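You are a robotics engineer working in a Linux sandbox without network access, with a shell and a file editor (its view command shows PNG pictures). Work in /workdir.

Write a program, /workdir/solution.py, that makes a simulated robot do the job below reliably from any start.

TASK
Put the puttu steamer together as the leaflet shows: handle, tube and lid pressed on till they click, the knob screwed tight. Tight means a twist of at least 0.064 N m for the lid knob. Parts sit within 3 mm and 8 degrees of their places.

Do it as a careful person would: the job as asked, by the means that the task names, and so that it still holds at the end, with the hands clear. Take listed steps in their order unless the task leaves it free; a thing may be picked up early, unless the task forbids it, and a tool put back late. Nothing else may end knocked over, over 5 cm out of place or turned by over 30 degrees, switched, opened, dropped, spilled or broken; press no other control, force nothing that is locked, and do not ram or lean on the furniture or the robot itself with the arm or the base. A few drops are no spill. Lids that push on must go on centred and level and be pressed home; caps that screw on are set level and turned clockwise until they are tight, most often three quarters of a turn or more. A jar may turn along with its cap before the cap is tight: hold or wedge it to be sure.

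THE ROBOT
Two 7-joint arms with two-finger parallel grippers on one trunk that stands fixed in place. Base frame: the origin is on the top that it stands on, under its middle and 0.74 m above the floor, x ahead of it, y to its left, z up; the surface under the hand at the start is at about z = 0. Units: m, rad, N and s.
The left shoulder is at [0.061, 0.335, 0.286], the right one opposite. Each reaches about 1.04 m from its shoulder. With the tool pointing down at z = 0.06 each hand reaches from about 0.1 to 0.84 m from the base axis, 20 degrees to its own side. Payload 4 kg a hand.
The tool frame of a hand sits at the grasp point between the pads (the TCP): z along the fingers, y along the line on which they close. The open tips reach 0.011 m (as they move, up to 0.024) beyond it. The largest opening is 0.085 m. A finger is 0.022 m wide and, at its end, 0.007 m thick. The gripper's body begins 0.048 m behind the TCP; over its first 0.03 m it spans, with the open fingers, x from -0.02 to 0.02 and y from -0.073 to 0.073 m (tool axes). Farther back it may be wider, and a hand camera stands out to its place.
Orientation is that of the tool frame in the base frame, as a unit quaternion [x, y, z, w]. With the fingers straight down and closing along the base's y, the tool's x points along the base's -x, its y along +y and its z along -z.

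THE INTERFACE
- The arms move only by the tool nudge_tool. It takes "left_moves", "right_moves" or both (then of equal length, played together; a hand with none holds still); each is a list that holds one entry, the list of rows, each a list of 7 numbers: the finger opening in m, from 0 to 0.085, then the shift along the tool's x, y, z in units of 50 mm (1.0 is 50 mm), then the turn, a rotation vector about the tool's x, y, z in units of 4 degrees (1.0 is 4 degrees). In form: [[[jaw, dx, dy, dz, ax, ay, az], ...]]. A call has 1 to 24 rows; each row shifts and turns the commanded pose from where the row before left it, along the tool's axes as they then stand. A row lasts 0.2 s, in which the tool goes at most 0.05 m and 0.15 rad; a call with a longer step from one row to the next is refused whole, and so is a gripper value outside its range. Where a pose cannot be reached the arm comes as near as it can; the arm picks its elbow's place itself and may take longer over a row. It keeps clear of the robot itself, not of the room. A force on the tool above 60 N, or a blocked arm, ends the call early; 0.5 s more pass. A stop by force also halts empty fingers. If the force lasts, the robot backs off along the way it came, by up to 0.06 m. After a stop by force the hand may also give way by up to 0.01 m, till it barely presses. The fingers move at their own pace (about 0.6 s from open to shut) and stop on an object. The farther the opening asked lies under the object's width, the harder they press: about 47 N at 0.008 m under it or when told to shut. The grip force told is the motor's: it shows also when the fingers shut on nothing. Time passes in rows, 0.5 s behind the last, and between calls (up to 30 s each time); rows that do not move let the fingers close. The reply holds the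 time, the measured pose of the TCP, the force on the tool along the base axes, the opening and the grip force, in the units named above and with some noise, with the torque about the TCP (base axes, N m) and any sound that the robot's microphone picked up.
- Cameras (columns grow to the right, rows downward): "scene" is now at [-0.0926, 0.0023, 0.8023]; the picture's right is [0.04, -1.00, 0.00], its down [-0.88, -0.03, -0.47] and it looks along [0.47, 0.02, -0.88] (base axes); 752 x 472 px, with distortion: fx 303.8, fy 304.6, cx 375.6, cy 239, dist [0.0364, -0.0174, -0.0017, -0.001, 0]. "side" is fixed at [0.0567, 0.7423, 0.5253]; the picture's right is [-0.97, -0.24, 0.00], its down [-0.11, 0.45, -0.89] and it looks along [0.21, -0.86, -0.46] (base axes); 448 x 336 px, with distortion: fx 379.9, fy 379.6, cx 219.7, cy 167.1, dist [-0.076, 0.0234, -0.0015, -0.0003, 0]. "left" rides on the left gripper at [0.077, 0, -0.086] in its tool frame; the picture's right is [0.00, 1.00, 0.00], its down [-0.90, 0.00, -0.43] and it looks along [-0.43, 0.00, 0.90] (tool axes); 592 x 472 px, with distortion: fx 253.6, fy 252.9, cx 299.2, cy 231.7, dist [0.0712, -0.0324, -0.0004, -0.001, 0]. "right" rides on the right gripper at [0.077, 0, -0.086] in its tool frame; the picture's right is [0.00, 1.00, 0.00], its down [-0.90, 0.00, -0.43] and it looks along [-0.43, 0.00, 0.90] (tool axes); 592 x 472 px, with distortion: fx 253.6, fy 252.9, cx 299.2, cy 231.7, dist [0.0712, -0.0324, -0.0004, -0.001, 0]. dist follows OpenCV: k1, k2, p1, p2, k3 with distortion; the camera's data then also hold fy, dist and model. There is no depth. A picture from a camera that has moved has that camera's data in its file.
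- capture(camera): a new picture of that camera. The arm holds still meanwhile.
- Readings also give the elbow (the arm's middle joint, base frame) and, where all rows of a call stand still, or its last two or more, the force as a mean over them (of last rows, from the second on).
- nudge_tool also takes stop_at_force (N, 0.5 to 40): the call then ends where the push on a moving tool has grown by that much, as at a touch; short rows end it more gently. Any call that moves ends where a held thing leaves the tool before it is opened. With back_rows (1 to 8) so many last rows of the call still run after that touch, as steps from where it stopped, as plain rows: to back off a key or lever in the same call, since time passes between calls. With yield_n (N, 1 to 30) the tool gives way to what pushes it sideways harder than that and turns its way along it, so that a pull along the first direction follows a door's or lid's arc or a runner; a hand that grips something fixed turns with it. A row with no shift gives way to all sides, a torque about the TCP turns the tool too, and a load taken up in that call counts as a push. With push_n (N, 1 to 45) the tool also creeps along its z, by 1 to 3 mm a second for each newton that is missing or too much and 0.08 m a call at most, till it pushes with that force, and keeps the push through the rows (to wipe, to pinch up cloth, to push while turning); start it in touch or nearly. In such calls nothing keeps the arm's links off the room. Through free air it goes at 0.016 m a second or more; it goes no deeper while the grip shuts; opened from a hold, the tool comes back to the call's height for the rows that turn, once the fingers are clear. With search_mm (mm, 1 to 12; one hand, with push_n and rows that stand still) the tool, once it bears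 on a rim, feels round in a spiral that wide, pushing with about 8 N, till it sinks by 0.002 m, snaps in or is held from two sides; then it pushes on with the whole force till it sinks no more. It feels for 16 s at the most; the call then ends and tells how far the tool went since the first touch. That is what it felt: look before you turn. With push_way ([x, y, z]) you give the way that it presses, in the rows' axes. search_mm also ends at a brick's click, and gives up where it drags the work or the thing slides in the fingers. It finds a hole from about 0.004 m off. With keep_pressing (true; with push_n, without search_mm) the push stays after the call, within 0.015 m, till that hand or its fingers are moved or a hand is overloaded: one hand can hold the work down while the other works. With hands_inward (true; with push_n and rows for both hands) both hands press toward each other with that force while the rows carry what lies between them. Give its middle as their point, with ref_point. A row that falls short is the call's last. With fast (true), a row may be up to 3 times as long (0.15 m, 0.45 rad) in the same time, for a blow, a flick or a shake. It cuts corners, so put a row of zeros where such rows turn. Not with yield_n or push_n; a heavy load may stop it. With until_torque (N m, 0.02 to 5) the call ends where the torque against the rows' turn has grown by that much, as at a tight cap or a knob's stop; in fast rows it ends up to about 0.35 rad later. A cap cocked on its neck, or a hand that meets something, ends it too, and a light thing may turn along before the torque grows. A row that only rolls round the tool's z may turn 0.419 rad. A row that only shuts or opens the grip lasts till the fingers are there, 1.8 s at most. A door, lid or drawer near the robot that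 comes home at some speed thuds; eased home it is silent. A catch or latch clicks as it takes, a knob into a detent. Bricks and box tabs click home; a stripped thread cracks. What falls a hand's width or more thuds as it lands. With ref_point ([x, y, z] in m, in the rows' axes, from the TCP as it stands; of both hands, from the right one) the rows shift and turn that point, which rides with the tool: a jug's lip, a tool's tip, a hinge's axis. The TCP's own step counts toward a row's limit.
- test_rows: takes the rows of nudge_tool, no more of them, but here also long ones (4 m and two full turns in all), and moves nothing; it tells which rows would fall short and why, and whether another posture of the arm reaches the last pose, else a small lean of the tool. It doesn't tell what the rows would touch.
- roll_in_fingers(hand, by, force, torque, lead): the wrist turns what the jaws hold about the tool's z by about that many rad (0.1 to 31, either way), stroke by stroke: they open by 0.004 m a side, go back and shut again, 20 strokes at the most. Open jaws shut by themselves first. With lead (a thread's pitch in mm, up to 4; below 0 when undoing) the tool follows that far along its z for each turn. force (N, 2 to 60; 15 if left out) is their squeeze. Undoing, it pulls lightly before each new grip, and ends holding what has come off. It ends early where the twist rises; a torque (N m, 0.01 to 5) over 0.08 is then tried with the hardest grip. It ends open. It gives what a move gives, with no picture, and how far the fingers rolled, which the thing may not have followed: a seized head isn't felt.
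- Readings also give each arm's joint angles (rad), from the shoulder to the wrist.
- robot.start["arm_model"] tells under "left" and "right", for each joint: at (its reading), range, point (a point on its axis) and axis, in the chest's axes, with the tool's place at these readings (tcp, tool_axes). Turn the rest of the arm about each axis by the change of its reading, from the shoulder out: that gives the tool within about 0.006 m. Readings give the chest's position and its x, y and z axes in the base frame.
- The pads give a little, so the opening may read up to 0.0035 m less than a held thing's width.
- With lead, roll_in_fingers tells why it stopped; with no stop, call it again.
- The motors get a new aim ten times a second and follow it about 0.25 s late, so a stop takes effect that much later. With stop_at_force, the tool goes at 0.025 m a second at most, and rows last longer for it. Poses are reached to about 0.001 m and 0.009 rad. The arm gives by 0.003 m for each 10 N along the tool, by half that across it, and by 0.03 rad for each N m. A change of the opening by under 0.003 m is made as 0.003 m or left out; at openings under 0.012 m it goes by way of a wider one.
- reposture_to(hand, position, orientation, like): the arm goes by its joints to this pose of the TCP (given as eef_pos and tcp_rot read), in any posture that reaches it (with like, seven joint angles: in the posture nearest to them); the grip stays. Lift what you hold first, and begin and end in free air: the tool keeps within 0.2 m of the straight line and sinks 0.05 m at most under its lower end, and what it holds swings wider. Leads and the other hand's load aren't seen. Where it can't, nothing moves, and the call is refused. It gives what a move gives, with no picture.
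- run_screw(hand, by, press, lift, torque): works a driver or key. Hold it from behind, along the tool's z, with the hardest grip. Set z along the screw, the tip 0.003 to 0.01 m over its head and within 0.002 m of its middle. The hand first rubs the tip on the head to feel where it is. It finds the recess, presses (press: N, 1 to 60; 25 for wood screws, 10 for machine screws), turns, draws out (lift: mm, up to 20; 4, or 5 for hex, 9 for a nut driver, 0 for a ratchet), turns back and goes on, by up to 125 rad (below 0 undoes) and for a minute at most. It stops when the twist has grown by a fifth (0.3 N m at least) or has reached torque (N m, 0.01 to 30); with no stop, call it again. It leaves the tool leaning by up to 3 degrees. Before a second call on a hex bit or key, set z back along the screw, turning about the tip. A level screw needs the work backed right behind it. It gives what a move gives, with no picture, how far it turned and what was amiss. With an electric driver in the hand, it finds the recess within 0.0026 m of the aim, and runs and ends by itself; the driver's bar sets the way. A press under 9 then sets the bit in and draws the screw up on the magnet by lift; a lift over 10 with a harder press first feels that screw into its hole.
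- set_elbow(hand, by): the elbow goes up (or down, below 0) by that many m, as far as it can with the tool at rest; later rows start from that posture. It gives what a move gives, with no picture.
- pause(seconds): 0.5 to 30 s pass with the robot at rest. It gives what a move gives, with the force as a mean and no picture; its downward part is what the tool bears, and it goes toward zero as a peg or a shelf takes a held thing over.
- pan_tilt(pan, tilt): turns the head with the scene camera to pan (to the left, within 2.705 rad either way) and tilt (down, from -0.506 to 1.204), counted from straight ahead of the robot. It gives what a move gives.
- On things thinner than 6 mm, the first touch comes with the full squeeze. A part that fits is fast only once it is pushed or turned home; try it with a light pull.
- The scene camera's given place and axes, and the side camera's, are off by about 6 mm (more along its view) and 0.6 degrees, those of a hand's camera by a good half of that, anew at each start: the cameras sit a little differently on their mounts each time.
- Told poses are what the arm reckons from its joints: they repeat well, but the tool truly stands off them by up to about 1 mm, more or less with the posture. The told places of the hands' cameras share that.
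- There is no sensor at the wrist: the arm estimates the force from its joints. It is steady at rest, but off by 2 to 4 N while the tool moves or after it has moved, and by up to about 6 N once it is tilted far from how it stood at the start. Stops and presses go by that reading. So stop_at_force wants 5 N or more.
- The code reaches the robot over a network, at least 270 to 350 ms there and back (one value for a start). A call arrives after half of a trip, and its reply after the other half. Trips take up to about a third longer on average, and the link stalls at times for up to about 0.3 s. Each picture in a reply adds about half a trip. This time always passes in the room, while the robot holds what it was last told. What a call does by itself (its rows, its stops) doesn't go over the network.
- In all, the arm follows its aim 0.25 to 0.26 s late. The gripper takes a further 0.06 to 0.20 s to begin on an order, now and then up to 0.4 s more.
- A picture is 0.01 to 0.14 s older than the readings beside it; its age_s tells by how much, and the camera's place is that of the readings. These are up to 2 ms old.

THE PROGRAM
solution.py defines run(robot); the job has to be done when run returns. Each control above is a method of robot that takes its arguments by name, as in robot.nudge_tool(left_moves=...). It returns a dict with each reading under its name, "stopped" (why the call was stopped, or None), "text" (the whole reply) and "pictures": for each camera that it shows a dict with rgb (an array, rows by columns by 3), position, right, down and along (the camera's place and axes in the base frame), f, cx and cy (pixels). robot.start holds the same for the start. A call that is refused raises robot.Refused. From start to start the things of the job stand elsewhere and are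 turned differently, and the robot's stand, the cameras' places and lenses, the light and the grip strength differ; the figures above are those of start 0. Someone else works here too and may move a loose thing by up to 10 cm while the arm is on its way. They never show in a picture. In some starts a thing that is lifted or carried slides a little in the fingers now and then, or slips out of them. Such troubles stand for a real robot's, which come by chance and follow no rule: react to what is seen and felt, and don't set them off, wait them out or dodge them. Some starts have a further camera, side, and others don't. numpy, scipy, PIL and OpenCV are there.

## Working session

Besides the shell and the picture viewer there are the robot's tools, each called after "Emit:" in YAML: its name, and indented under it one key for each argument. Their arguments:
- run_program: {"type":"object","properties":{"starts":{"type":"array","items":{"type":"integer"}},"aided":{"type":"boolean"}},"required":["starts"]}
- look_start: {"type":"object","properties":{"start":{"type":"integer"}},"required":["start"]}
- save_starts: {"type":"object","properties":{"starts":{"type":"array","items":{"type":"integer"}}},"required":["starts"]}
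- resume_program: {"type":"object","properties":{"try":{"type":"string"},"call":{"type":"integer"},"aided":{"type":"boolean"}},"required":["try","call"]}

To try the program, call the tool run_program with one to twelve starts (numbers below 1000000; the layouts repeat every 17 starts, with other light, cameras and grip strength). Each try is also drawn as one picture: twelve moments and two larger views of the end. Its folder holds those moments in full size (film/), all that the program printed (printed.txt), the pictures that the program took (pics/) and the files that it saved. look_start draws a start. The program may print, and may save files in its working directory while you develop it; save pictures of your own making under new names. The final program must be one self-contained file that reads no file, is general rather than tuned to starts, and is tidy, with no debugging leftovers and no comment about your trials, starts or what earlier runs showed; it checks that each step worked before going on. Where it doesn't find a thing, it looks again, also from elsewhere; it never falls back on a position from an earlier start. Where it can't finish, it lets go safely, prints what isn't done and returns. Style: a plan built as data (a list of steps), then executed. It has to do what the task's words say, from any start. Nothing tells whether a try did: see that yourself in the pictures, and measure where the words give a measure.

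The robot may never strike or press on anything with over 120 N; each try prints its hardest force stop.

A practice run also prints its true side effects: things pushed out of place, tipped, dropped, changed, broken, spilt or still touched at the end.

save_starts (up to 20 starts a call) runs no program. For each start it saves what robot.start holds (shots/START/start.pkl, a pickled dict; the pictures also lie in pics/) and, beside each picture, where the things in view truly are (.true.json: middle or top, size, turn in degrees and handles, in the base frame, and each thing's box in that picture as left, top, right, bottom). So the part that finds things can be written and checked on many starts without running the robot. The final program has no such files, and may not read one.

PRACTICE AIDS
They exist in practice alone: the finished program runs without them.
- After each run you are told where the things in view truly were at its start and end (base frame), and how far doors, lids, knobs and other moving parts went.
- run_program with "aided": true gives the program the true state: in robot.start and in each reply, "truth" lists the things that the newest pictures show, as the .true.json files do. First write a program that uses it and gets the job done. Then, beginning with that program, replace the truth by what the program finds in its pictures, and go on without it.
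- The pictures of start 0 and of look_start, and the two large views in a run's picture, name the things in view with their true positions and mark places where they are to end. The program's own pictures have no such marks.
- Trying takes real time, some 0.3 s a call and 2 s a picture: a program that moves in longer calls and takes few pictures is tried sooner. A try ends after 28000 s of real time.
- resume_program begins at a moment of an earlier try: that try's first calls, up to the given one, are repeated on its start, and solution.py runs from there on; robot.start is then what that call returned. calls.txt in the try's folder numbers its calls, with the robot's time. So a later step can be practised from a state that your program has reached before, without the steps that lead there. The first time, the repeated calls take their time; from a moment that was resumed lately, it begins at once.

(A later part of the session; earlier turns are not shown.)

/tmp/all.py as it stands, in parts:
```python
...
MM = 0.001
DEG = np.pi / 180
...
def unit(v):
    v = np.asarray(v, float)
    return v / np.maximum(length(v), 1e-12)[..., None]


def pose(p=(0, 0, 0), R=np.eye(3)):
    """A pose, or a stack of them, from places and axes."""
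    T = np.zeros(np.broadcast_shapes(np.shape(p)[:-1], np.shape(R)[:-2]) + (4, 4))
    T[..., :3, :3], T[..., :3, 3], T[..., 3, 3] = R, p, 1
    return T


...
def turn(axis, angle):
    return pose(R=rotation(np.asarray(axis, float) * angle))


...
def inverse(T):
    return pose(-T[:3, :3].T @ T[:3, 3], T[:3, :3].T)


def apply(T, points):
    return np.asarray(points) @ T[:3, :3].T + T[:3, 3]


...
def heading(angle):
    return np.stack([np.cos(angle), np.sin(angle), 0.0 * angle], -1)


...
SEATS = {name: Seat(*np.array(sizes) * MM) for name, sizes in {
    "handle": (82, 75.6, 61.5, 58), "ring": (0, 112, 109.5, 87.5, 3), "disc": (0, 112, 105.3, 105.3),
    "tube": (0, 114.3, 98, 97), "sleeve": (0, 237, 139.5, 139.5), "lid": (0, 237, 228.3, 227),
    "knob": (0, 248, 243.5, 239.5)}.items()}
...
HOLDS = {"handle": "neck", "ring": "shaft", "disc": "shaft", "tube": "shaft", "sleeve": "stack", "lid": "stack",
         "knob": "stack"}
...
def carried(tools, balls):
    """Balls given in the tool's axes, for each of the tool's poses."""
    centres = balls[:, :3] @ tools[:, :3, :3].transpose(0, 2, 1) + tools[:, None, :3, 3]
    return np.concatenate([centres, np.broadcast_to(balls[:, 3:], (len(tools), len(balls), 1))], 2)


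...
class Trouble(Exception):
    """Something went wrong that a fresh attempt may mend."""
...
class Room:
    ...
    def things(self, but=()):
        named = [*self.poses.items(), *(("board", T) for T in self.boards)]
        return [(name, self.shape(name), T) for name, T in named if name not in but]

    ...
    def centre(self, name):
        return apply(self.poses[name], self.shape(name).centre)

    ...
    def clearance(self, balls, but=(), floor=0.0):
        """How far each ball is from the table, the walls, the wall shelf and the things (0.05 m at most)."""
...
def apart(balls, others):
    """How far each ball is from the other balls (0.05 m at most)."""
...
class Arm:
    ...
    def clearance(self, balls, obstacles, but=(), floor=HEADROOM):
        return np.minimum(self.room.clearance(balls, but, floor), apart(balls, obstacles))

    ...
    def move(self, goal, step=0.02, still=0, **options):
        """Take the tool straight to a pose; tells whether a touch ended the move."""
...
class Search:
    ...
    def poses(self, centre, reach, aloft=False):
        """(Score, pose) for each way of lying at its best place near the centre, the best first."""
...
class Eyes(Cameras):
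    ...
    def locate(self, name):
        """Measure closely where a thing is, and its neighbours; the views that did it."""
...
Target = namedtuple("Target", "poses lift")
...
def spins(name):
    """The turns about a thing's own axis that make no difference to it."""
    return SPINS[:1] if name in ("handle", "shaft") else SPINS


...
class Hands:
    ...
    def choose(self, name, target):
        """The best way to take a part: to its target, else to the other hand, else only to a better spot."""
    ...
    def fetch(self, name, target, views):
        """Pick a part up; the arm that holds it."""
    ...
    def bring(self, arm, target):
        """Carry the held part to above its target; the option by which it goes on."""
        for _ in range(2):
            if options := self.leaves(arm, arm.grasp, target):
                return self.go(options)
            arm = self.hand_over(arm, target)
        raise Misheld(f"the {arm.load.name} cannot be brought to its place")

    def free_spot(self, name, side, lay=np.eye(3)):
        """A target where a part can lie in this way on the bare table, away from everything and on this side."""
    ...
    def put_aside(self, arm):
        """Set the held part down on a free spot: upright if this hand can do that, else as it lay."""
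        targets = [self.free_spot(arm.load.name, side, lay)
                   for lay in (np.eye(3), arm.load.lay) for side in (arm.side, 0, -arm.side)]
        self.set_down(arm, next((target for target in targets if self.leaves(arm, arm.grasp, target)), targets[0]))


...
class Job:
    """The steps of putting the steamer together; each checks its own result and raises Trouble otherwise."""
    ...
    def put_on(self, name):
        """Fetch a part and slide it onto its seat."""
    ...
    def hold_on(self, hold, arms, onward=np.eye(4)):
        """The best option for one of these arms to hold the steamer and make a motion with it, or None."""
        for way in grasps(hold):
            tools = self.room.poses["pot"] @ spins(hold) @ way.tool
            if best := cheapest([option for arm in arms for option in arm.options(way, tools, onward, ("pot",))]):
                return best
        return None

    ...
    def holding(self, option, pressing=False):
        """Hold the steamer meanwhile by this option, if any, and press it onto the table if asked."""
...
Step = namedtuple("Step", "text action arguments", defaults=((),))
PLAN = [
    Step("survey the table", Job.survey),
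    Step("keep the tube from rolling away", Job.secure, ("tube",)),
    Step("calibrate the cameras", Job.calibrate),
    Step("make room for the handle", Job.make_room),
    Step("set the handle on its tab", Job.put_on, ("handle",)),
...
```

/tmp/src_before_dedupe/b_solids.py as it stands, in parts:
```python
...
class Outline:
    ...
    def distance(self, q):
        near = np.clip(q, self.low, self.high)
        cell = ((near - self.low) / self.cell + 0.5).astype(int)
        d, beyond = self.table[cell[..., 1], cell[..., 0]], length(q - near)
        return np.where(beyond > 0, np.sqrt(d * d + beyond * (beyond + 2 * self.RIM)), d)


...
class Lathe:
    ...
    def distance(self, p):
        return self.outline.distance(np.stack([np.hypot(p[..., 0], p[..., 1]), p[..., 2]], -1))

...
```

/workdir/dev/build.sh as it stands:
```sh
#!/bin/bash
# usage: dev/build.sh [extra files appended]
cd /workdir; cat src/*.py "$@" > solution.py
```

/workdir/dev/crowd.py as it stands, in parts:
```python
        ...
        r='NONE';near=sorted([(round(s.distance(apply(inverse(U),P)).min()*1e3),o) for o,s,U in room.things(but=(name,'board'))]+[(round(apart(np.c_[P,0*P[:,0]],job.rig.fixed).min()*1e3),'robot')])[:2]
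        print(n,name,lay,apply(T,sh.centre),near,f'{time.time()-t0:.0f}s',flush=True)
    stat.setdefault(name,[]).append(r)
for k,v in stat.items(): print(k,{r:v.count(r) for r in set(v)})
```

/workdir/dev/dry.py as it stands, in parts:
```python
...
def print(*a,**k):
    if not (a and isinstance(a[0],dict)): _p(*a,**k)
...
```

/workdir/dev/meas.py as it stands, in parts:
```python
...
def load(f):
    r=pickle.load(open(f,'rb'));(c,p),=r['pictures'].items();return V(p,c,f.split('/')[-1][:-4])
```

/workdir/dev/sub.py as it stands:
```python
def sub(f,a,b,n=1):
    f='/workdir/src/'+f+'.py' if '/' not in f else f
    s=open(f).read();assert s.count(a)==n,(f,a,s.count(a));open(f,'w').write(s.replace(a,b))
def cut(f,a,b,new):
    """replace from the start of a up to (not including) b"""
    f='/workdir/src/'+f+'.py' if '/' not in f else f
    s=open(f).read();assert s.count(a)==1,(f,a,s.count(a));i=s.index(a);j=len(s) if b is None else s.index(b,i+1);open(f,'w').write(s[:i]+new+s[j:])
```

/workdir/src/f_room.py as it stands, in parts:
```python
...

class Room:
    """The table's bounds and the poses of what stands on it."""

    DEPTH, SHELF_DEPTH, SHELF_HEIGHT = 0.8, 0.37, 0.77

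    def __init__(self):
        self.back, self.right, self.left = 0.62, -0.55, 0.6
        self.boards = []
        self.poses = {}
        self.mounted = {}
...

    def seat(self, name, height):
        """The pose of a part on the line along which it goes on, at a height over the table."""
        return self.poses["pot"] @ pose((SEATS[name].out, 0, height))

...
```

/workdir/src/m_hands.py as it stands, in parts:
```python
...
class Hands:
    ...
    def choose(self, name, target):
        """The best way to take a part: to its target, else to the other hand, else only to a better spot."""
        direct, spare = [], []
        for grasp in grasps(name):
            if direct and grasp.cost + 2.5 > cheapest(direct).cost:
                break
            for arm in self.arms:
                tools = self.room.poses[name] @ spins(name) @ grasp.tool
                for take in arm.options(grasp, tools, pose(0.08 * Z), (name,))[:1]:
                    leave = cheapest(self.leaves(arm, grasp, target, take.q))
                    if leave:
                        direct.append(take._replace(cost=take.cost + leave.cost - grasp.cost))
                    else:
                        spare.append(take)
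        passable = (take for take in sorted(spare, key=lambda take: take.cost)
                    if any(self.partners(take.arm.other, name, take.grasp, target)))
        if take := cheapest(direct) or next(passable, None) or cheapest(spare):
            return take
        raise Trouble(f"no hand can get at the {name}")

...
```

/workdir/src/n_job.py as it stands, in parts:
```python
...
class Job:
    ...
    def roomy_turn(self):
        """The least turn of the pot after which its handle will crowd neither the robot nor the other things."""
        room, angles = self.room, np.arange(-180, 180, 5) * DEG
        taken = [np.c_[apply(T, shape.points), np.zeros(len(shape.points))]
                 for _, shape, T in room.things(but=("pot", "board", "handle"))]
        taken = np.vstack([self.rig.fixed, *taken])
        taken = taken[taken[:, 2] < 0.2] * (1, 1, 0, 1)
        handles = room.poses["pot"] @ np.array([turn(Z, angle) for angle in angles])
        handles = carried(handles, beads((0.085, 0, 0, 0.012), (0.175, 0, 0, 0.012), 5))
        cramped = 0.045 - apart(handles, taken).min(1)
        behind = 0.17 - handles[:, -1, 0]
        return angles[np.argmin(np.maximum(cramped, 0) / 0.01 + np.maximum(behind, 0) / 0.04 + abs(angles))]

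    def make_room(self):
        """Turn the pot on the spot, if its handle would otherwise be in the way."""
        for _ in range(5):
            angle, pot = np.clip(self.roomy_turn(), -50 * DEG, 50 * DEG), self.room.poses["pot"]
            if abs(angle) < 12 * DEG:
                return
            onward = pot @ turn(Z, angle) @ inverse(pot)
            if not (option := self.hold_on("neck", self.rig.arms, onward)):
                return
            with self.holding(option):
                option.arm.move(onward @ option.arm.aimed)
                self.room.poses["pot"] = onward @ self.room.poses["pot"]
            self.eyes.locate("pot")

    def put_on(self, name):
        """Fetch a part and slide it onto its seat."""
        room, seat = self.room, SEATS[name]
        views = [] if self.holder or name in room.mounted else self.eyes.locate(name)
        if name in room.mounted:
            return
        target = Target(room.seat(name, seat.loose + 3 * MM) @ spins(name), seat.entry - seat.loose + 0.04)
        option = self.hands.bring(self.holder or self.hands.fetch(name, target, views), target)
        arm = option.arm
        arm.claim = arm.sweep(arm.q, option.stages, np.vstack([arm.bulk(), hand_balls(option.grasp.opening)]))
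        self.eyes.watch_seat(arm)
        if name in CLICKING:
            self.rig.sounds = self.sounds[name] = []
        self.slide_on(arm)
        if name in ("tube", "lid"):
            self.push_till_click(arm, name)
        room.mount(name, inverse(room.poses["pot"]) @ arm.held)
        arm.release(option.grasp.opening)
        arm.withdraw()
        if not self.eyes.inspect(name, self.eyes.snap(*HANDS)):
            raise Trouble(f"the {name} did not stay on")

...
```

```bash
cd /workdir && cat src/k_look.py src/j_search.py; grep -n "def \|class " src/b_solids.py
```

```text
# ---------------------------------------------------------------- going to look

def directions(tilts, count):
    """Unit vectors at these angles from the vertical (in degrees), all round."""
    return np.array([np.cos(tilt * DEG) * Z + np.sin(tilt * DEG) * heading(2 * np.pi * k / count)
                     for tilt in tilts for k in range(count if tilt else 1)])


def unlike(views, target, angle=45 * DEG, roll=0):
    """A wish for a camera that sees the target from another side than these views do, and rolled against them."""
    def wish(cameras):
        if not views:
            return 0
        aside = np.min([angle_between(cameras[:, :3, 3] - target, view.eye - target) for view in views], 0)
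        rolled = np.min([angle_between(cameras[:, 2, :3], view.pose[2, :3]) for view in views], 0)
        return 8 * np.clip(angle - aside, 0, None) + 3 * np.clip(roll - rolled, 0, None)
    return wish


class Cameras:
    """Takes pictures, and brings a hand's camera to where it sees a thing well."""

    def __init__(self, rig):
        self.rig, self.room = rig, rig.room
        self.mounts = {camera: np.eye(4) for camera in ("scene", *HANDS)}

    def snap(self, *cameras):
        self.rig.call("pause", seconds=0.5)
        return [self.view(self.rig.robot.capture(camera=camera)["pictures"][camera], camera) for camera in cameras]

    def view(self, picture, camera):
        told = (self.rig.arms[HANDS.index(camera)].tool @ LENS if camera in HANDS
                else pose(picture["position"], frame(picture["along"], picture["right"])))
        fixed = self.rig.fixed
        balls = np.vstack([fixed[fixed[:, 2] < 0.4], *(arm.balls(bulk=arm.bulk(False)) for arm in self.rig.arms)])
        return View(picture, camera, told, self.mounts, balls)

    def look(self, target, distance, tilts, wish=None, name=None, arm=None):
        """A picture of the target from about this distance, by the nearest free hand; wish rates camera poses."""
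        free = [arm for arm in self.rig.arms if arm.load is None and arm.claim is None]
        for arm in [arm] if arm else sorted(free, key=lambda arm: length(arm.chain.shoulder - target)):
            if self.aim(arm, target, distance, tilts, wish, name):
                if arm.other.claim is None and self.hidden(target, apply(arm.tool, LENS[:3, 3]), arm.other.balls(), name):
                    arm.other.park()
                return self.snap(arm.hand)[0]
        raise Trouble("no camera can get a view")

    def aim(self, arm, target, distance, tilts, wish, name):
        obstacles, rolls = arm.obstacles(), heading(np.arange(12) * 30 * DEG + 0.1)
        eyes = target + np.vstack([directions(tilts, 12) * d for d in distance * np.array([1, 1.25, 1.6])])
        cameras = pose(eyes[:, None], frame(target - eyes[:, None], rolls)).reshape(-1, 4, 4)
        cost = [3 * length(eye - target) / distance + 6 * self.hidden(target, eye, obstacles, name) for eye in eyes]
        cost = np.repeat(cost, len(rolls)) + (wish(cameras) if wish else 0)
        tools = cameras @ inverse(LENS)
        for group in np.array_split(np.argsort(cost, kind="stable"), 1 + len(cost) // 300):
            group = group[arm.hand_room(tools[group], arm.bulk(), obstacles) > ROOMY + 2 * MM]
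            reach = arm.reach(tools[group], obstacles=obstacles)
            best = np.argsort(reach.cost + cost[group])[:min(3, np.isfinite(reach.cost).sum())]
            if any(arm.travel(reach.q[k]) for k in best):
                return True
        return False

    def hidden(self, target, eye, balls, name):
        """The share of the target's surroundings that the robot or other things hide from the eye."""
        points = target + 15 * MM * np.array([0 * X, X, -X, Y, -Y])
        covered = screened(points, eye, balls)
        for _, shape, T in self.room.things(but=(name, "board")):
            covered |= shape.hides(apply(inverse(T), points), apply(inverse(T), eye))
        return covered.mean()

    def glance(self):
        """The scene camera's view with the arms out of the way."""
        for arm in self.rig.arms:
            arm.park()
        return self.snap("scene")

    def roam(self):
        """Views of the whole table from the hands' cameras."""
        views = []
        for arm, (x, y) in itertools.product(self.rig.arms, ((0.15, 0.12), (0.45, 0.15), (0.45, 0.48), (0.15, 0.45))):
            with contextlib.suppress(Trouble):
                views.append(self.look(np.array([x, y * arm.side, 0]), 0.36, (0, 15, 30), arm=arm))
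        return views


# ---------------------------------------------------------------- finding things in pictures

def measure_table(room, view):
    """Set the table's bounds from where its green ends in the scene camera's picture."""
    xs, ys = np.arange(0, 1.0, 5 * MM), np.arange(-1.1, 1.1, 5 * MM)
    grid = np.stack([*np.meshgrid(xs, ys, indexing="ij"), np.zeros((len(xs), len(ys)))], -1)
    green = np.uint8(view.sample(view.finishes["table"] * view.unmasked, view.project(grid)) > 0.5)
    _, labels, sizes, _ = cv2.connectedComponentsWithStats(cv2.morphologyEx(green, cv2.MORPH_OPEN, np.ones((5, 5))))
    green = (labels > 0) & (sizes[labels, cv2.CC_STAT_AREA] > 400)
    if green.sum() < 8000:
        raise Trouble("the table does not show")
    room.back = xs[green.sum(1) > 25].max() - 0.01
    room.right, room.left = ys[green.sum(0) > 12][[0, -1]] + (0.01, -0.01)


def rivals(name, other):
    """Whether two things can look alike in colour."""
    return any({FINISHES[name], FINISHES[other]} <= alike for alike in ({"steel", "black"}, {"orange", "brown"}))


class Window:
    """A square of one view around a place, facing the camera, to be compared with a shape's silhouettes."""

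    CELLS = 15

    def __init__(self, view, layer, centre, radius, reach):
        self.eye, self.cell = view.eye, radius / self.CELLS
        self.axes, self.depth = frame(centre - self.eye, view.pose[:3, 0]), length(centre - self.eye)
        self.inner = int(self.CELLS / np.sqrt(max(1 - (radius / self.depth) ** 2, 0.3))) + 4
        self.slide = int(1.2 * reach / self.cell) + 3
        steps = (np.arange(4 * (self.inner + self.slide) + 2) / 2 - 0.25 - self.inner - self.slide) * self.cell
        plane = centre + np.stack(np.meshgrid(steps, steps), -1) @ self.axes[:, :2].T
        fine = view.sample(layer, view.project(plane))
        self.vote, self.say = cv2.split(cv2.resize(fine, None, fx=0.5, fy=0.5, interpolation=cv2.INTER_AREA))
        self.weight = min(1, radius * view.focal[0] / self.depth / 20)

    def cells(self, points):
        p = (points - self.eye) @ self.axes
        return p[..., :2] * (self.depth / self.cell) / np.maximum(p[..., 2:], 0.01)

    def compare(self, skin, centre, places):
        """The vote for the shape with this skin if moved from the centre to each place, and how much of it shows."""
        side = 2 * self.inner + 1
        dots = np.clip(np.round(self.cells(skin + centre) - self.cells(centre) + self.inner), 0, side - 1).astype(int)
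        inside = np.zeros((side, side), np.float32)
        inside[dots[:, 1], dots[:, 0]] = 1
        inside = cv2.morphologyEx(inside, cv2.MORPH_CLOSE, np.ones((3, 3)))
        halo = cv2.dilate(inside, cv2.getStructuringElement(cv2.MORPH_ELLIPSE, (7, 7))) - inside
        inside, halo = inside / inside.sum(), 0.8 * halo / max(halo.sum(), 1)
        maps = np.dstack([cv2.matchTemplate(self.vote, inside - halo, cv2.TM_CCORR),
                          cv2.matchTemplate(self.say, inside, cv2.TM_CCORR)])
        return self.weight * View.sample(maps, self.cells(places) + self.slide)


class Search:
    """The search for one thing in some views: by its colour, then by its silhouette, then by its edges."""

    def __init__(self, room, name, views, shunned=()):
        self.room, self.name, self.views, self.shape = room, name, views, room.shape(name)
        self.shunned = np.reshape(shunned, (-1, 3))
        self.known = room.things(but=(name, "board") if name != "board" else ())
        self.others, self.spread = room.solids(but=(name,)), UPRIGHT if name in STANDING else LOOSE
        self.layers = [self.clues(view) for view in views]

    def clues(self, view):
        """Two layers: where the view shows the thing's colour, and where it can tell."""
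        usable = view.unmasked * view.within(*(self.room.bounds + [(0.1, 0.02), (-0.02, -0.02)]))
        for other, shape, T in self.known:
            if other in STANDING or self.name == "board" or rivals(self.name, other):
                usable = usable * (1 - view.cover(shape, T))
        parts = [self.name, *(self.room.mounted if self.name == "pot" else ())]
        return np.dstack([usable * np.max([view.finishes[FINISHES[part]] for part in parts], 0), usable])

    def vacant(self, places):
        """Which places neither other things nor earlier misses rule out."""
        free = (length(places[..., None, :2] - self.shunned[:, :2]) > 0.02).all(-1)
        for _, shape, T in () if self.name == "board" else self.known:
            free &= shape.distance(apply(inverse(T), places)) > 9 * MM
        return free

    def spots(self, height, count=5):
        """The places at this height over the table where most of the thing's colour shows."""
        cell, size = 4 * MM, self.shape.radius
        axes = [np.arange(low, high, cell) for low, high in self.room.bounds.T]
        grid = np.stack(np.meshgrid(*axes, [height], indexing="ij"), -1)[:, :, 0]
        vote, say = np.moveaxis(sum(view.sample(layer, view.project(grid))
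                                    for view, layer in zip(self.views, self.layers)), -1, 0)
        share = cv2.GaussianBlur(vote / (say + 0.5), (0, 0), 0.5 * size / cell)
        found = []
        while len(found) < count and share.max() > 0.03:
            found.append(grid[np.unravel_index(share.argmax(), share.shape)])
            share[length(grid - found[-1]) < max(1.5 * size, 0.04)] = 0
        return found

    def mirrors(self, T):
        return self.name == "tube" and abs(T[2, 2]) > 0.9

    def poses(self, centre, reach, aloft=False):
        """(Score, pose) for each way of lying at its best place near the centre, the best first."""
        shape = self.shape
        windows = [Window(view, layer, centre, shape.radius, reach) for view, layer in zip(self.views, self.layers)]
        windows = [window for window in windows if window.say.mean() > 0.05]
        steps = np.arange(-reach, reach + 1e-6, max(shape.radius / Window.CELLS / 1.5, reach / 20))
        lifts = steps[::3] if aloft else (0,) if self.name in STANDING else (0, 5 * MM, 10 * MM)
        offsets = np.stack(np.meshgrid(steps, steps, lifts, indexing="ij"), -1).reshape(len(steps), -1, 3)
        vacant = aloft or self.vacant(centre + offsets)
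        points, found = shape.skin(round(shape.radius / 11, 4)) - shape.centre, []
        for R in WAYS_TO_LIE[self.name] if windows else ():
            skin = points @ R.T
            rest = centre if aloft else np.r_[centre[:2], -skin[:, 2].min()]
            if self.mirrors(R):
                skin = MOUTH - shape.centre
            vote, say = np.moveaxis(sum(window.compare(skin, rest, rest + offsets) for window in windows), -1, 0)
            score = vacant * vote / (say + 0.3 * max(window.weight for window in windows))
            best = np.unravel_index(score.argmax(), score.shape)
            found.append((score[best], pose(rest + offsets[best] - R @ shape.centre, R)))
        return sorted(found, key=lambda pair: -pair[0])

    def guesses(self, place, aloft, many):
        """Bodies fitted from the unlike poses whose silhouettes suit a place best."""
        count, apart = ((36, 5) if self.name == "pot" else (10, 12)) if many else (3, 30)
        options, chosen = self.poses(place, 0.25 * self.shape.radius, aloft), []
        for score, T in options:
            if len(chosen) < count and score > max(0.12, options[0][0] - 0.2) and all(
                    swerve(self.name, T, other) > apart * DEG for _, other in chosen):
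                chosen.append((score, T))
        return [self.fitted(T, score) for score, T in chosen]

    def fitted(self, T, likeness):
        """A body fitted from this pose, at first without tilting it."""
        body = Body(self.shape, T, np.minimum(self.spread, SLIDING))
        fit([body], self.views, self.others, (7, 5, 4))
        body.spread, body.likeness = self.spread, 0.4 if self.mirrors(T) else likeness
        fit([body], self.views, self.others, (4, 3, 2, 2))
        return body

    def refined(self, bodies):
        """The best of these bodies and of its turned-over twins after polishing, with its lead over unlike ones."""
        bodies = sorted(bodies, key=lambda body: -body.evidence)[:3]
        bodies = [polished(body, self.views, self.others, 3) for body in bodies]
        best, middle = strongest(bodies), pose(self.shape.points.mean(0))
        for roll in (90, 180, 270) if self.name == "handle" else () if self.name in ("pot", *EITHER_WAY) else (180,):
            twin = self.fitted(best.T @ middle @ turn(X, roll * DEG) @ inverse(middle), best.likeness)
            bodies.append(polished(twin, self.views, self.others, 3))
        best = polished(strongest(bodies), self.views, self.others)
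        best.lead = min((best.evidence - body.evidence for body in bodies
                         if swerve(self.name, body.T, best.T) > 25 * DEG), default=np.inf)
        return best

    def find(self, near=None, reach=0.03, aloft=False):
        """The thing as it roughly fits the views, near a place or anywhere on the table; None if it does not show."""
        reach, bodies = max(reach, 0.6 * self.shape.radius), []
        heights = [min(self.shape.centre[2], 0.05) + 8 * MM] + [MOUTH[0, 2]] * (self.name == "tube")
        for places in map(self.spots, heights) if near is None else [[near]]:
            rough = [found[0] for place in places if (found := self.poses(place, reach, aloft))]
            rough.sort(key=lambda pair: -pair[0])
            bodies += [strongest(guesses) for score, T in rough[:3] if score > rough[0][0] - 0.15
                       and (guesses := self.guesses(apply(T, self.shape.centre), aloft, False))]
        if near is not None and self.name in self.room.poses and (known := self.fitted(self.room.poses[self.name], 1)).sure:
            bodies = [strongest([known, *bodies])]
        return max(bodies, key=lambda body: body.support + body.likeness, default=None)

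    def measure(self, near=None, aloft=False):
        """As find, but with the care that close views deserve."""
        body = self.find(near, 0.04, aloft)
        return body and self.refined([body, *self.guesses(body.centre, aloft, True)])
5:class Outline:
10:    def __init__(self, *loops):
22:    def distance(self, q):
29:def outward(a, b):
34:def spaced(a, b, pitch):
39:class Lathe:
42:    def __init__(self, section):
47:    def distance(self, p):
51:    def lines(self, pitch):
63:    def edges(self, eye, pitch):
78:    def ring(angle, r, z, normal=(0, 0), way=None):
84:    def skin(self, pitch):
89:    def pieces(self, pitch):
96:class Prism:
99:    def __init__(self, loops, low, high):
103:    def distance(self, p):
109:    def lines(self, pitch):
122:    def edges(self, eye, pitch):
125:    def skin(self, pitch):
133:    def pieces(self, pitch):
137:def rectangle(x0, x1, y0, y1):
141:def block(x0, x1, y0, y1, z0, z1):
145:class Moved:
148:    def __init__(self, solid, T):
151:    def distance(self, p):
154:    def edges(self, eye, pitch):
158:    def skin(self, pitch):
161:    def pieces(self, pitch):
165:class Shape:
168:    def __init__(self, *solids, pitch=4 * MM):
175:    def distance(self, p):
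178:    def edges(self, eye, pitch):
181:    def skin(self, pitch):
186:    def pieces(self, pitch):
189:    def hides(self, points, eye):
```

```bash
cd /workdir && cp -r src /tmp/src_before_crowd && cat > /tmp/e1.py <<'EOF'
from sub import *
sub('f_room','''class Room:
''','''class Crowded(Trouble):
    """A part lies where no hand can get at it."""


class Room:
''')
sub('f_room','''    def seat(self, name, height):''','''    def dots(self, name):
        """A thing's skin as balls without a radius."""
        points = apply(self.poses[name], self.shape(name).points)
        return np.c_[points, np.zeros(len(points))]

    def seat(self, name, height):''')
sub('m_hands','raise Trouble(f"no hand can get at the {name}")','raise Crowded(f"no hand can get at the {name}")')
sub('n_job','''        taken = [np.c_[apply(T, shape.points), np.zeros(len(shape.points))]
                 for _, shape, T in room.things(but=("pot", "board", "handle"))]
        taken = np.vstack([self.rig.fixed, *taken])
''','''        taken = np.vstack([self.rig.fixed, *(room.dots(name) for name in room.poses if name not in ("pot", "handle"))])
''')
cut('n_job','''            if abs(angle) < 12 * DEG:''','''    def put_on(self''','''            if abs(angle) < 12 * DEG or not self.move_steamer("neck", pot @ turn(Z, angle) @ inverse(pot)):
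                return

    def move_steamer(self, hold, onward):
        """Slide the steamer on the table by this motion; tells whether a hand could."""
        if option := self.hold_on(hold, self.rig.arms, onward):
            with self.holding(option):
                option.arm.move(onward @ option.arm.aimed)
                self.room.poses["pot"] = onward @ self.room.poses["pot"]
            self.eyes.locate("pot")
        return bool(option)

    def roomy_shifts(self, name):
        """The short slides that take the steamer away from a part and into nothing else, the best first."""
        room, shifts = self.room, 0.06 * heading(np.arange(24) * 15 * DEG)
        ways = carried(pose(np.linspace(0, shifts, 4).reshape(-1, 3)), room.dots("pot")[::5])
        clear = np.minimum(room.clearance(ways, ("pot",), -1), apart(ways, self.rig.fixed)).min(1).reshape(4, -1)
        merit = clear[-1] + shifts @ unit(room.poses["pot"][:3, 3] - room.centre(name))
        return [shifts[k] for k in np.argsort(-merit) if clear[:, k].min() > min(clear[0, k], 0.015) - MM]

    def clear_around(self, name):
        """Move what crowds a part most: slide the steamer away, or set another part aside."""
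        room = self.room
        gaps = {other: shape.distance(apply(inverse(T), room.dots(name)[:, :3])).min() - 0.03 * (other == "pot")
                for other, shape, T in room.things(but=(name, "board", "leaflet"))}
        nearest = min(gaps, key=gaps.get)
        if nearest == "pot":
            any(self.move_steamer(HOLDS[name], pose(shift)) for shift in self.roomy_shifts(name)[:6])
        else:
            views = self.eyes.locate(nearest)
            self.hands.put_aside(self.hands.fetch(nearest, self.hands.free_spot(nearest, 0), views))

''')
sub('n_job','''        option = self.hands.bring(self.holder or self.hands.fetch(name, target, views), target)
''','''        try:
            option = self.hands.bring(self.holder or self.hands.fetch(name, target, views), target)
        except Crowded:
            self.clear_around(name)
            raise
''')
sub('n_job','''        room, seat = self.room, SEATS[name]
        views = [] if self.holder or''','''        room, seat = self.room, SEATS[name]
        if self.holder and self.holder.load.name != name:
            self.hands.put_aside(self.holder)
        views = [] if self.holder or''')
EOF
PYTHONPATH=dev python /tmp/e1.py; sed -n 60,100p dev/dry.py; sed -n 165,205p src/b_solids.py; cat dev/data.py
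```

```text
def displace(room,name,rng):
    for _ in range(200):
        T=shifted(room.poses[name],heading(rng.uniform(0,6.3))*rng.uniform(0.05,0.1));sh=room.shape(name);P=apply(T,sh.points)
        if all(s.distance(apply(inverse(U),P)).min()>(0.008 if o!='board' else 0 if name=='pot' else -1) for o,s,U in room.things(but=(name,))) and apart(np.c_[P,0*P[:,0]],job.rig.fixed).min()>0.01:
            room.poses[name]=T;log.append(f'MOVED {name} to {T[:2,3]}');return
_w=Eyes.watch_seat
def watch(self,arm):
    if seed and not moved:
        moved.append(1);displace(self.room,'pot',np.random.default_rng(seed));raise Trouble('pot moved')
    _w(self,arm)
Eyes.watch_seat=watch
for n in map(int,sys.argv[1:]):
    seed,n=n//100*n,n%100;moved=[];ATTEMPTS=4 if seed else 2
    world=W[n];seen=set();m=M(types.SimpleNamespace(**globals()),n);m.want={};m.shut={};m.pics=0;job=Job(m);log=[];t00=time.process_time()
    for step in PLAN:
        t0=time.process_time();ok=carry_out(job,step)
        if step.arguments: log.append(f'[{step.arguments[0]} {time.process_time()-t0:.0f}s]')
        if not ok: log.append('FAILED');break
    print(n,' '.join(log),f"| calls {m.calls} pics {m.pics} sim {m.r['time_s']:.0f} cpu {time.process_time()-t00:.0f}",flush=True)
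class Shape:
    """A rigid thing made of solids."""

    def __init__(self, *solids, pitch=4 * MM):
        self.solids, self.skins = solids, {}
        self.points = self.skin(pitch)
        self.corners = [piece for s in solids for piece in s.pieces(2 * pitch)]
        self.centre = (self.points.min(0) + self.points.max(0)) / 2
        self.radius = length(self.points - self.centre).max() + MM

    def distance(self, p):
        return np.min([s.distance(p) for s in self.solids], 0)

    def edges(self, eye, pitch):
        return [np.vstack(column) for column in zip(*(s.edges(eye, pitch) for s in self.solids))]

    def skin(self, pitch):
        if pitch not in self.skins:
            self.skins[pitch] = np.vstack([s.skin(pitch) for s in self.solids])
        return self.skins[pitch]

    def pieces(self, pitch):
        return self.corners

    def hides(self, points, eye):
        """Which points have some of this shape between them and the eye (all in its own axes)."""
        way = unit(eye - points)
        mid = np.sum((self.centre - points) * way, 1)
        room = self.radius ** 2 - np.sum((self.centre - points) ** 2, 1) + mid ** 2
        half = np.sqrt(np.maximum(room, 0))
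        t, end = np.maximum(mid - half, 0), np.minimum(mid + half, length(eye - points))
        hidden = np.zeros(len(points), bool)
        live = np.flatnonzero((room > 0) & (t < end))
        for step in range(40):
            if not len(live):
                break
            d = self.distance(points[live] + way[live] * t[live, None])
            hidden[live] = d <= 0
            t[live] += np.maximum(d, (0.6 + 0.1 * step) * MM)
            live = live[(d > 0) & (t[live] < end[live])]
        return hidden
import sys,glob,pickle,json,time,types
src=''.join(open(f).read() for f in sorted(glob.glob('/workdir/src/*.py')))
open('/tmp/all.py','w').write(src);exec(compile(src,'/tmp/all.py','exec'))
sys.path.insert(0,'/workdir/dev');from sheet import sheet,label
np.set_printoptions(precision=2,suppress=True,linewidth=200)
KEY={'pot':'puttu pot','handle':'pot handle','ring':'gasket ring','disc':'steam disc','tube':'puttu tube','sleeve':'wooden grip sleeve','lid':'tube lid','knob':'lid knob','leaflet':'puttu steamer leaflet'}
class Data:
    def __init__(d,folder,pat='[0-9]*.pkl'):
        d.n=int(folder.split('start')[-1]);d.start=pickle.load(open(f'/workdir/shots/{d.n%17}/start.pkl','rb'))
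        d.room=Room();d.rig=Rig(types.SimpleNamespace(start=d.start),d.room);d.eyes=Eyes(d.rig);d.views=[]
        for f in sorted(glob.glob(f'{folder}/{pat}')):
            r=pickle.load(open(f,'rb'));d.rig.readings.update(r['state']);
            (c,p),=r['pictures'].items();v=d.eyes.view(p,c);v.rgb=p['rgb'];v.tag=r.get('tag');v.name=f"{d.n}/{f.split('/')[-1][:-4]}";v.state=r['state']
            v.truth={k:t for t in r.get('truth',[]) for k,n in KEY.items() if n==t['name']};v.boards=[t for t in r.get('truth',[]) if 'board' in t['name']]
            v.tool=None if c=='scene' else d.rig.arms[HANDS.index(c)].tool
            d.views.append(v)
    def tagged(d,*tags): return [v for v in d.views if v.tag in tags]
def draw(v,bodies,size=220,others=(),centre=None,half=None,gamma=0.8):
    pts=[]
    for b in bodies:
        e=b.edges(v,others)
        if len(e.points): pts.append(v.project(apply(b.T,e.points)))
    uv=np.vstack(pts) if pts else np.array([[299.,232]])
    c=(uv.min(0)+uv.max(0))/2 if centre is None else centre;h=max(np.ptp(uv,axis=0))/2+10 if half is None else half;k=size/2/h
    im=cv2.warpAffine(v.rgb,np.array([[k,0,size/2-k*c[0]],[0,k,size/2-k*c[1]]]),(size,size),flags=cv2.INTER_CUBIC);im=(255*(im/255)**gamma).astype(np.uint8)
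    for p,col in zip(pts,[(0,255,0),(255,0,255),(0,255,255)]*5):
        for u in p: cv2.circle(im,tuple(np.round(((u-c)*k+size/2)*16).astype(int)),10,col,-1,cv2.LINE_AA,4)
    return label(im,v.name)
def pot_truth(t):
    yaw=t['yaw']*DEG;return pose(np.array(t['centre'])*(1,1,0)-0.0115*heading(yaw))@turn(Z,yaw)
def calibrated(folder):
    d=Data(folder)
    for v in d.views:
        if v.tool is not None: v.told=v.tool@LENS
    b=Body(SHAPES['pot'],pot_truth(d.views[0].truth['pot']),UPRIGHT);fit([b],d.tagged('pot','survey','scene'),reaches=(12,10,8,6,5,4,3,2,2),calibrate=True);d.pot=b.T
    return d
def truth_guesses(name,t):
    c=np.array(t['centre']);tilt=t['tilt']*DEG;yaw=t['yaw']*DEG
    if name=='handle': Rs=[rotation(heading(a)*tilt)@rotation(Z*yaw) for a in (np.arange(8)*45*DEG if tilt>2*DEG else [0])]
    else: Rs=[rotation(heading(a)*tilt) for a in (np.arange(18)*20*DEG if 2*DEG<tilt<178*DEG else [0])]
    return [pose(c-R@SHAPES[name].centre,R) for R in Rs]
```

```bash
cd /workdir && cat > /tmp/e2.py <<'EOF'
from sub import *
cut('n_job','''        nearest = min(gaps''','''    def put_on(self''','''        for other in sorted(gaps, key=gaps.get):
            if other != "pot":
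                with contextlib.suppress(Crowded):
                    views = self.eyes.locate(other)
                    self.hands.put_aside(self.hands.fetch(other, self.hands.free_spot(other, 0), views))
                    return
            elif any(self.move_steamer(HOLDS[name], pose(shift)) for shift in self.roomy_shifts(name)[:6]):
                return

''')
sub('/workdir/dev/crowd.py','''        print(n,name,lay,apply(T,sh.centre),near,f'{time.time()-t0:.0f}s',flush=True)
''','''        did=[]
        def mv(hold,onward):
            o=job.hold_on(hold,job.rig.arms,onward)
            if o: room.poses['pot']=onward@room.poses['pot'];did.append(f'pot{onward[:2,3]}')
            return bool(o)
        def fetch(o,tg,v): job.hands.choose(o,tg);room.poses[o]=tg.poses[0];did.append(o)
        job.move_steamer=mv;job.eyes.locate=lambda o:[];job.hands.fetch=fetch;job.hands.put_aside=lambda a:None
        for _ in range(3):
            job.clear_around(name);target=Target(room.seat(name,seat.loose+3*MM)@spins(name),seat.entry-seat.loose+0.04)
            try: take=job.hands.choose(name,target);r='cleared';break
            except Trouble: pass
        print(n,name,lay,apply(T,sh.centre),near,did,r,f'{time.time()-t0:.0f}s',flush=True)
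''')
EOF
PYTHONPATH=dev python /tmp/e2.py; export OMP_NUM_THREADS=1 OPENBLAS_NUM_THREADS=1; (timeout 560 python dev/crowd.py drop 1 140 > /tmp/c1.txt 2>&1 & timeout 560 python dev/crowd.py drop 2 140 > /tmp/c2.txt 2>&1; wait); cat /tmp/c1.txt /tmp/c2.txt
```

```text
8 handle 90 [ 0.32 -0.16  0.01] [(4, 'pot'), (50, 'robot')] ['pot[-0.03  0.05]'] cleared 1s
7 disc 136 [0.3  0.16 0.01] [(15, 'pot'), (50, 'robot')] ['pot[ 0.02 -0.06]'] cleared 1s
13 knob 66 [ 0.25 -0.17  0.01] [(44, 'pot'), (50, 'robot')] ['pot[-0.04  0.04]'] cleared 1s
11 disc 136 [0.35 0.05 0.01] [(31, 'pot'), (50, 'robot')] ['pot[-0.05 -0.03]'] cleared 1s
4 knob 180 [ 0.29 -0.16  0.01] [(2, 'pot'), (50, 'robot')] ['pot[0.   0.06]'] cleared 1s
8 disc 136 [ 0.22 -0.08  0.01] [(13, 'pot'), (50, 'robot')] ['pot[0.06 0.  ]'] cleared 1s
10 handle 270 [ 0.4  -0.11  0.01] [(6, 'pot'), (42, 'sleeve')] ['pot[-0.05  0.03]'] cleared 1s
1 sleeve 90 [ 0.44 -0.12  0.03] [(1, 'pot'), (50, 'robot')] ['pot[-0.06 -0.02]'] cleared 1s
10 knob 180 [ 0.28 -0.01  0.01] [(9, 'pot'), (50, 'robot')] ['pot[ 0.03 -0.05]'] cleared 1s
handle {'direct': 5, 'pass': 13, 'cleared': 2}
ring {'direct': 20}
disc {'direct': 9, 'pass': 8, 'cleared': 3}
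tube {'direct': 20}
sleeve {'direct': 19, 'cleared': 1}
lid {'direct': 12, 'pass': 8}
knob {'direct': 8, 'pass': 9, 'cleared': 3}
14 handle 90 [0.07 0.04 0.01] [(11, 'robot'), (138, 'pot')] ['pot[0.06 0.02]', 'pot[0.04 0.04]', 'tube'] NONE 1s
3 handle 90 [ 0.28 -0.14  0.01] [(3, 'pot'), (50, 'robot')] ['pot[-0.04  0.04]'] cleared 1s
3 ring 0 [ 0.31 -0.06  0.  ] [(9, 'pot'), (50, 'robot')] ['pot[-0.06 -0.02]', 'pot[-0.04 -0.04]'] cleared 1s
13 knob 66 [ 0.26 -0.13  0.01] [(44, 'pot'), (50, 'robot')] ['pot[-0.05  0.03]'] cleared 1s
11 ring 0 [ 0.3 -0.   0. ] [(3, 'pot'), (50, 'robot')] ['pot[ 0.04 -0.04]'] cleared 0s
13 knob 180 [ 0.2  -0.08  0.01] [(4, 'pot'), (50, 'robot')] ['pot[0.04 0.04]'] cleared 1s
16 ring 0 [0.2  0.18 0.01] [(39, 'pot'), (50, 'robot')] ['pot[ 0.02 -0.06]'] cleared 0s
13 disc 136 [ 0.19 -0.15  0.01] [(26, 'pot'), (50, 'robot')] ['pot[0.04 0.04]', 'pot[0.06 0.02]'] cleared 1s
8 knob 66 [ 0.14 -0.33  0.01] [(13, 'robot'), (239, 'pot')] ['pot[0.04 0.04]', 'pot[0.06 0.02]', 'pot[-0.06 -0.02]'] NONE 1s
15 handle 270 [ 0.36 -0.28  0.02] [(5, 'sleeve'), (12, 'knob')] ['sleeve'] cleared 1s
3 handle 270 [ 0.28 -0.13  0.01] [(13, 'pot'), (50, 'robot')] ['pot[-0.04  0.04]'] cleared 1s
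handle {'pass': 10, 'NONE': 1, 'direct': 6, 'cleared': 3}
ring {'direct': 17, 'cleared': 3}
disc {'pass': 11, 'direct': 8, 'cleared': 1}
tube {'direct': 20}
sleeve {'direct': 20}
lid {'pass': 7, 'direct': 13}
knob {'pass': 8, 'NONE': 1, 'direct': 9, 'cleared': 2}
```

```bash
cd /workdir && cat > /tmp/e3.py <<'EOF'
from sub import *
sub('n_job','''        for other in sorted(gaps, key=gaps.get):
''','''        for other in sorted((other for other in gaps if gaps[other] < 0.08), key=gaps.get):
''')
EOF
PYTHONPATH=dev python /tmp/e3.py
cat > dev/force.py <<'EOF'


# ==== practice only: exercise the steamer slide and setting a neighbour aside ====
def _slide(job,name):
    job.eyes.locate(name)
    any(job.move_steamer(HOLDS[name],pose(s)) for s in job.roomy_shifts(name)[:6])
def _aside(job,name):
    if job.holder: return job.hands.put_aside(job.holder)
    views=job.eyes.locate(name);job.hands.put_aside(job.hands.fetch(name,job.hands.free_spot(name,0),views))
_run2=run
def run(robot):
    k=int(abs(robot.start['left_eef_pos'][0])*1e4)%4
    at=lambda n:next(i for i,s in enumerate(PLAN) if s.arguments==(n,) and s.action is Job.put_on)
    if k==0: PLAN.insert(at('ring'),Step('SLIDE',_slide,('ring',)))
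    if k==1: PLAN.insert(at('lid'),Step('SLIDE',_slide,('lid',)))
    if k==2: PLAN.insert(at('handle'),Step('ASIDE',_aside,('disc',)))
    _run2(robot)
EOF
dev/build.sh dev/spy.py dev/force.py; export OMP_NUM_THREADS=1 OPENBLAS_NUM_THREADS=1; python -c "import solution"; timeout 500 python dev/dry.py 2 7 | cut -c1-400
```

```text
2 [tube 0s] turn35 r:w46 lean25 tilt25 turn0 r:w26 lean20 tilt20 [handle 1s] l:w46 lean25 tilt25 [handle 1s] l:w7 lean0 tilt0 [ring 3s] [ring 0s] l:w12 lean0 tilt0 [disc 1s] l:w52 lean90 tilt22 [tube 1s] [tube 1s] l:w60 lean0 tilt15 [sleeve 2s] [tube 0s] l:w59 lean0 tilt0 [lid 3s] [lid 0s] r:w26 lean0 tilt0 [knob 1s] l:w52 lean70 tilt70 r:w26 lean0 tilt0 [knob 1s] | calls 333 pics 107 sim 620 cpu 
7 [tube 0s] turn0 l:w26 lean0 tilt11 [handle 1s] l:w46 lean25 tilt25 [handle 1s] l:w7 lean0 tilt0 [ring 1s] [ring 1s] l:w12 lean0 tilt0 [disc 1s] l:w52 lean60 tilt34 [tube 1s] [tube 0s] r:w60 lean0 tilt0 [sleeve 3s] [tube 0s] r:w59 lean45 tilt32 [lid 1s] [lid 0s] l:w26 lean0 tilt0 [knob 1s] r:w52 lean70 tilt70 l:w26 lean0 tilt0 [knob 1s] | calls 312 pics 104 sim 563 cpu 13
```

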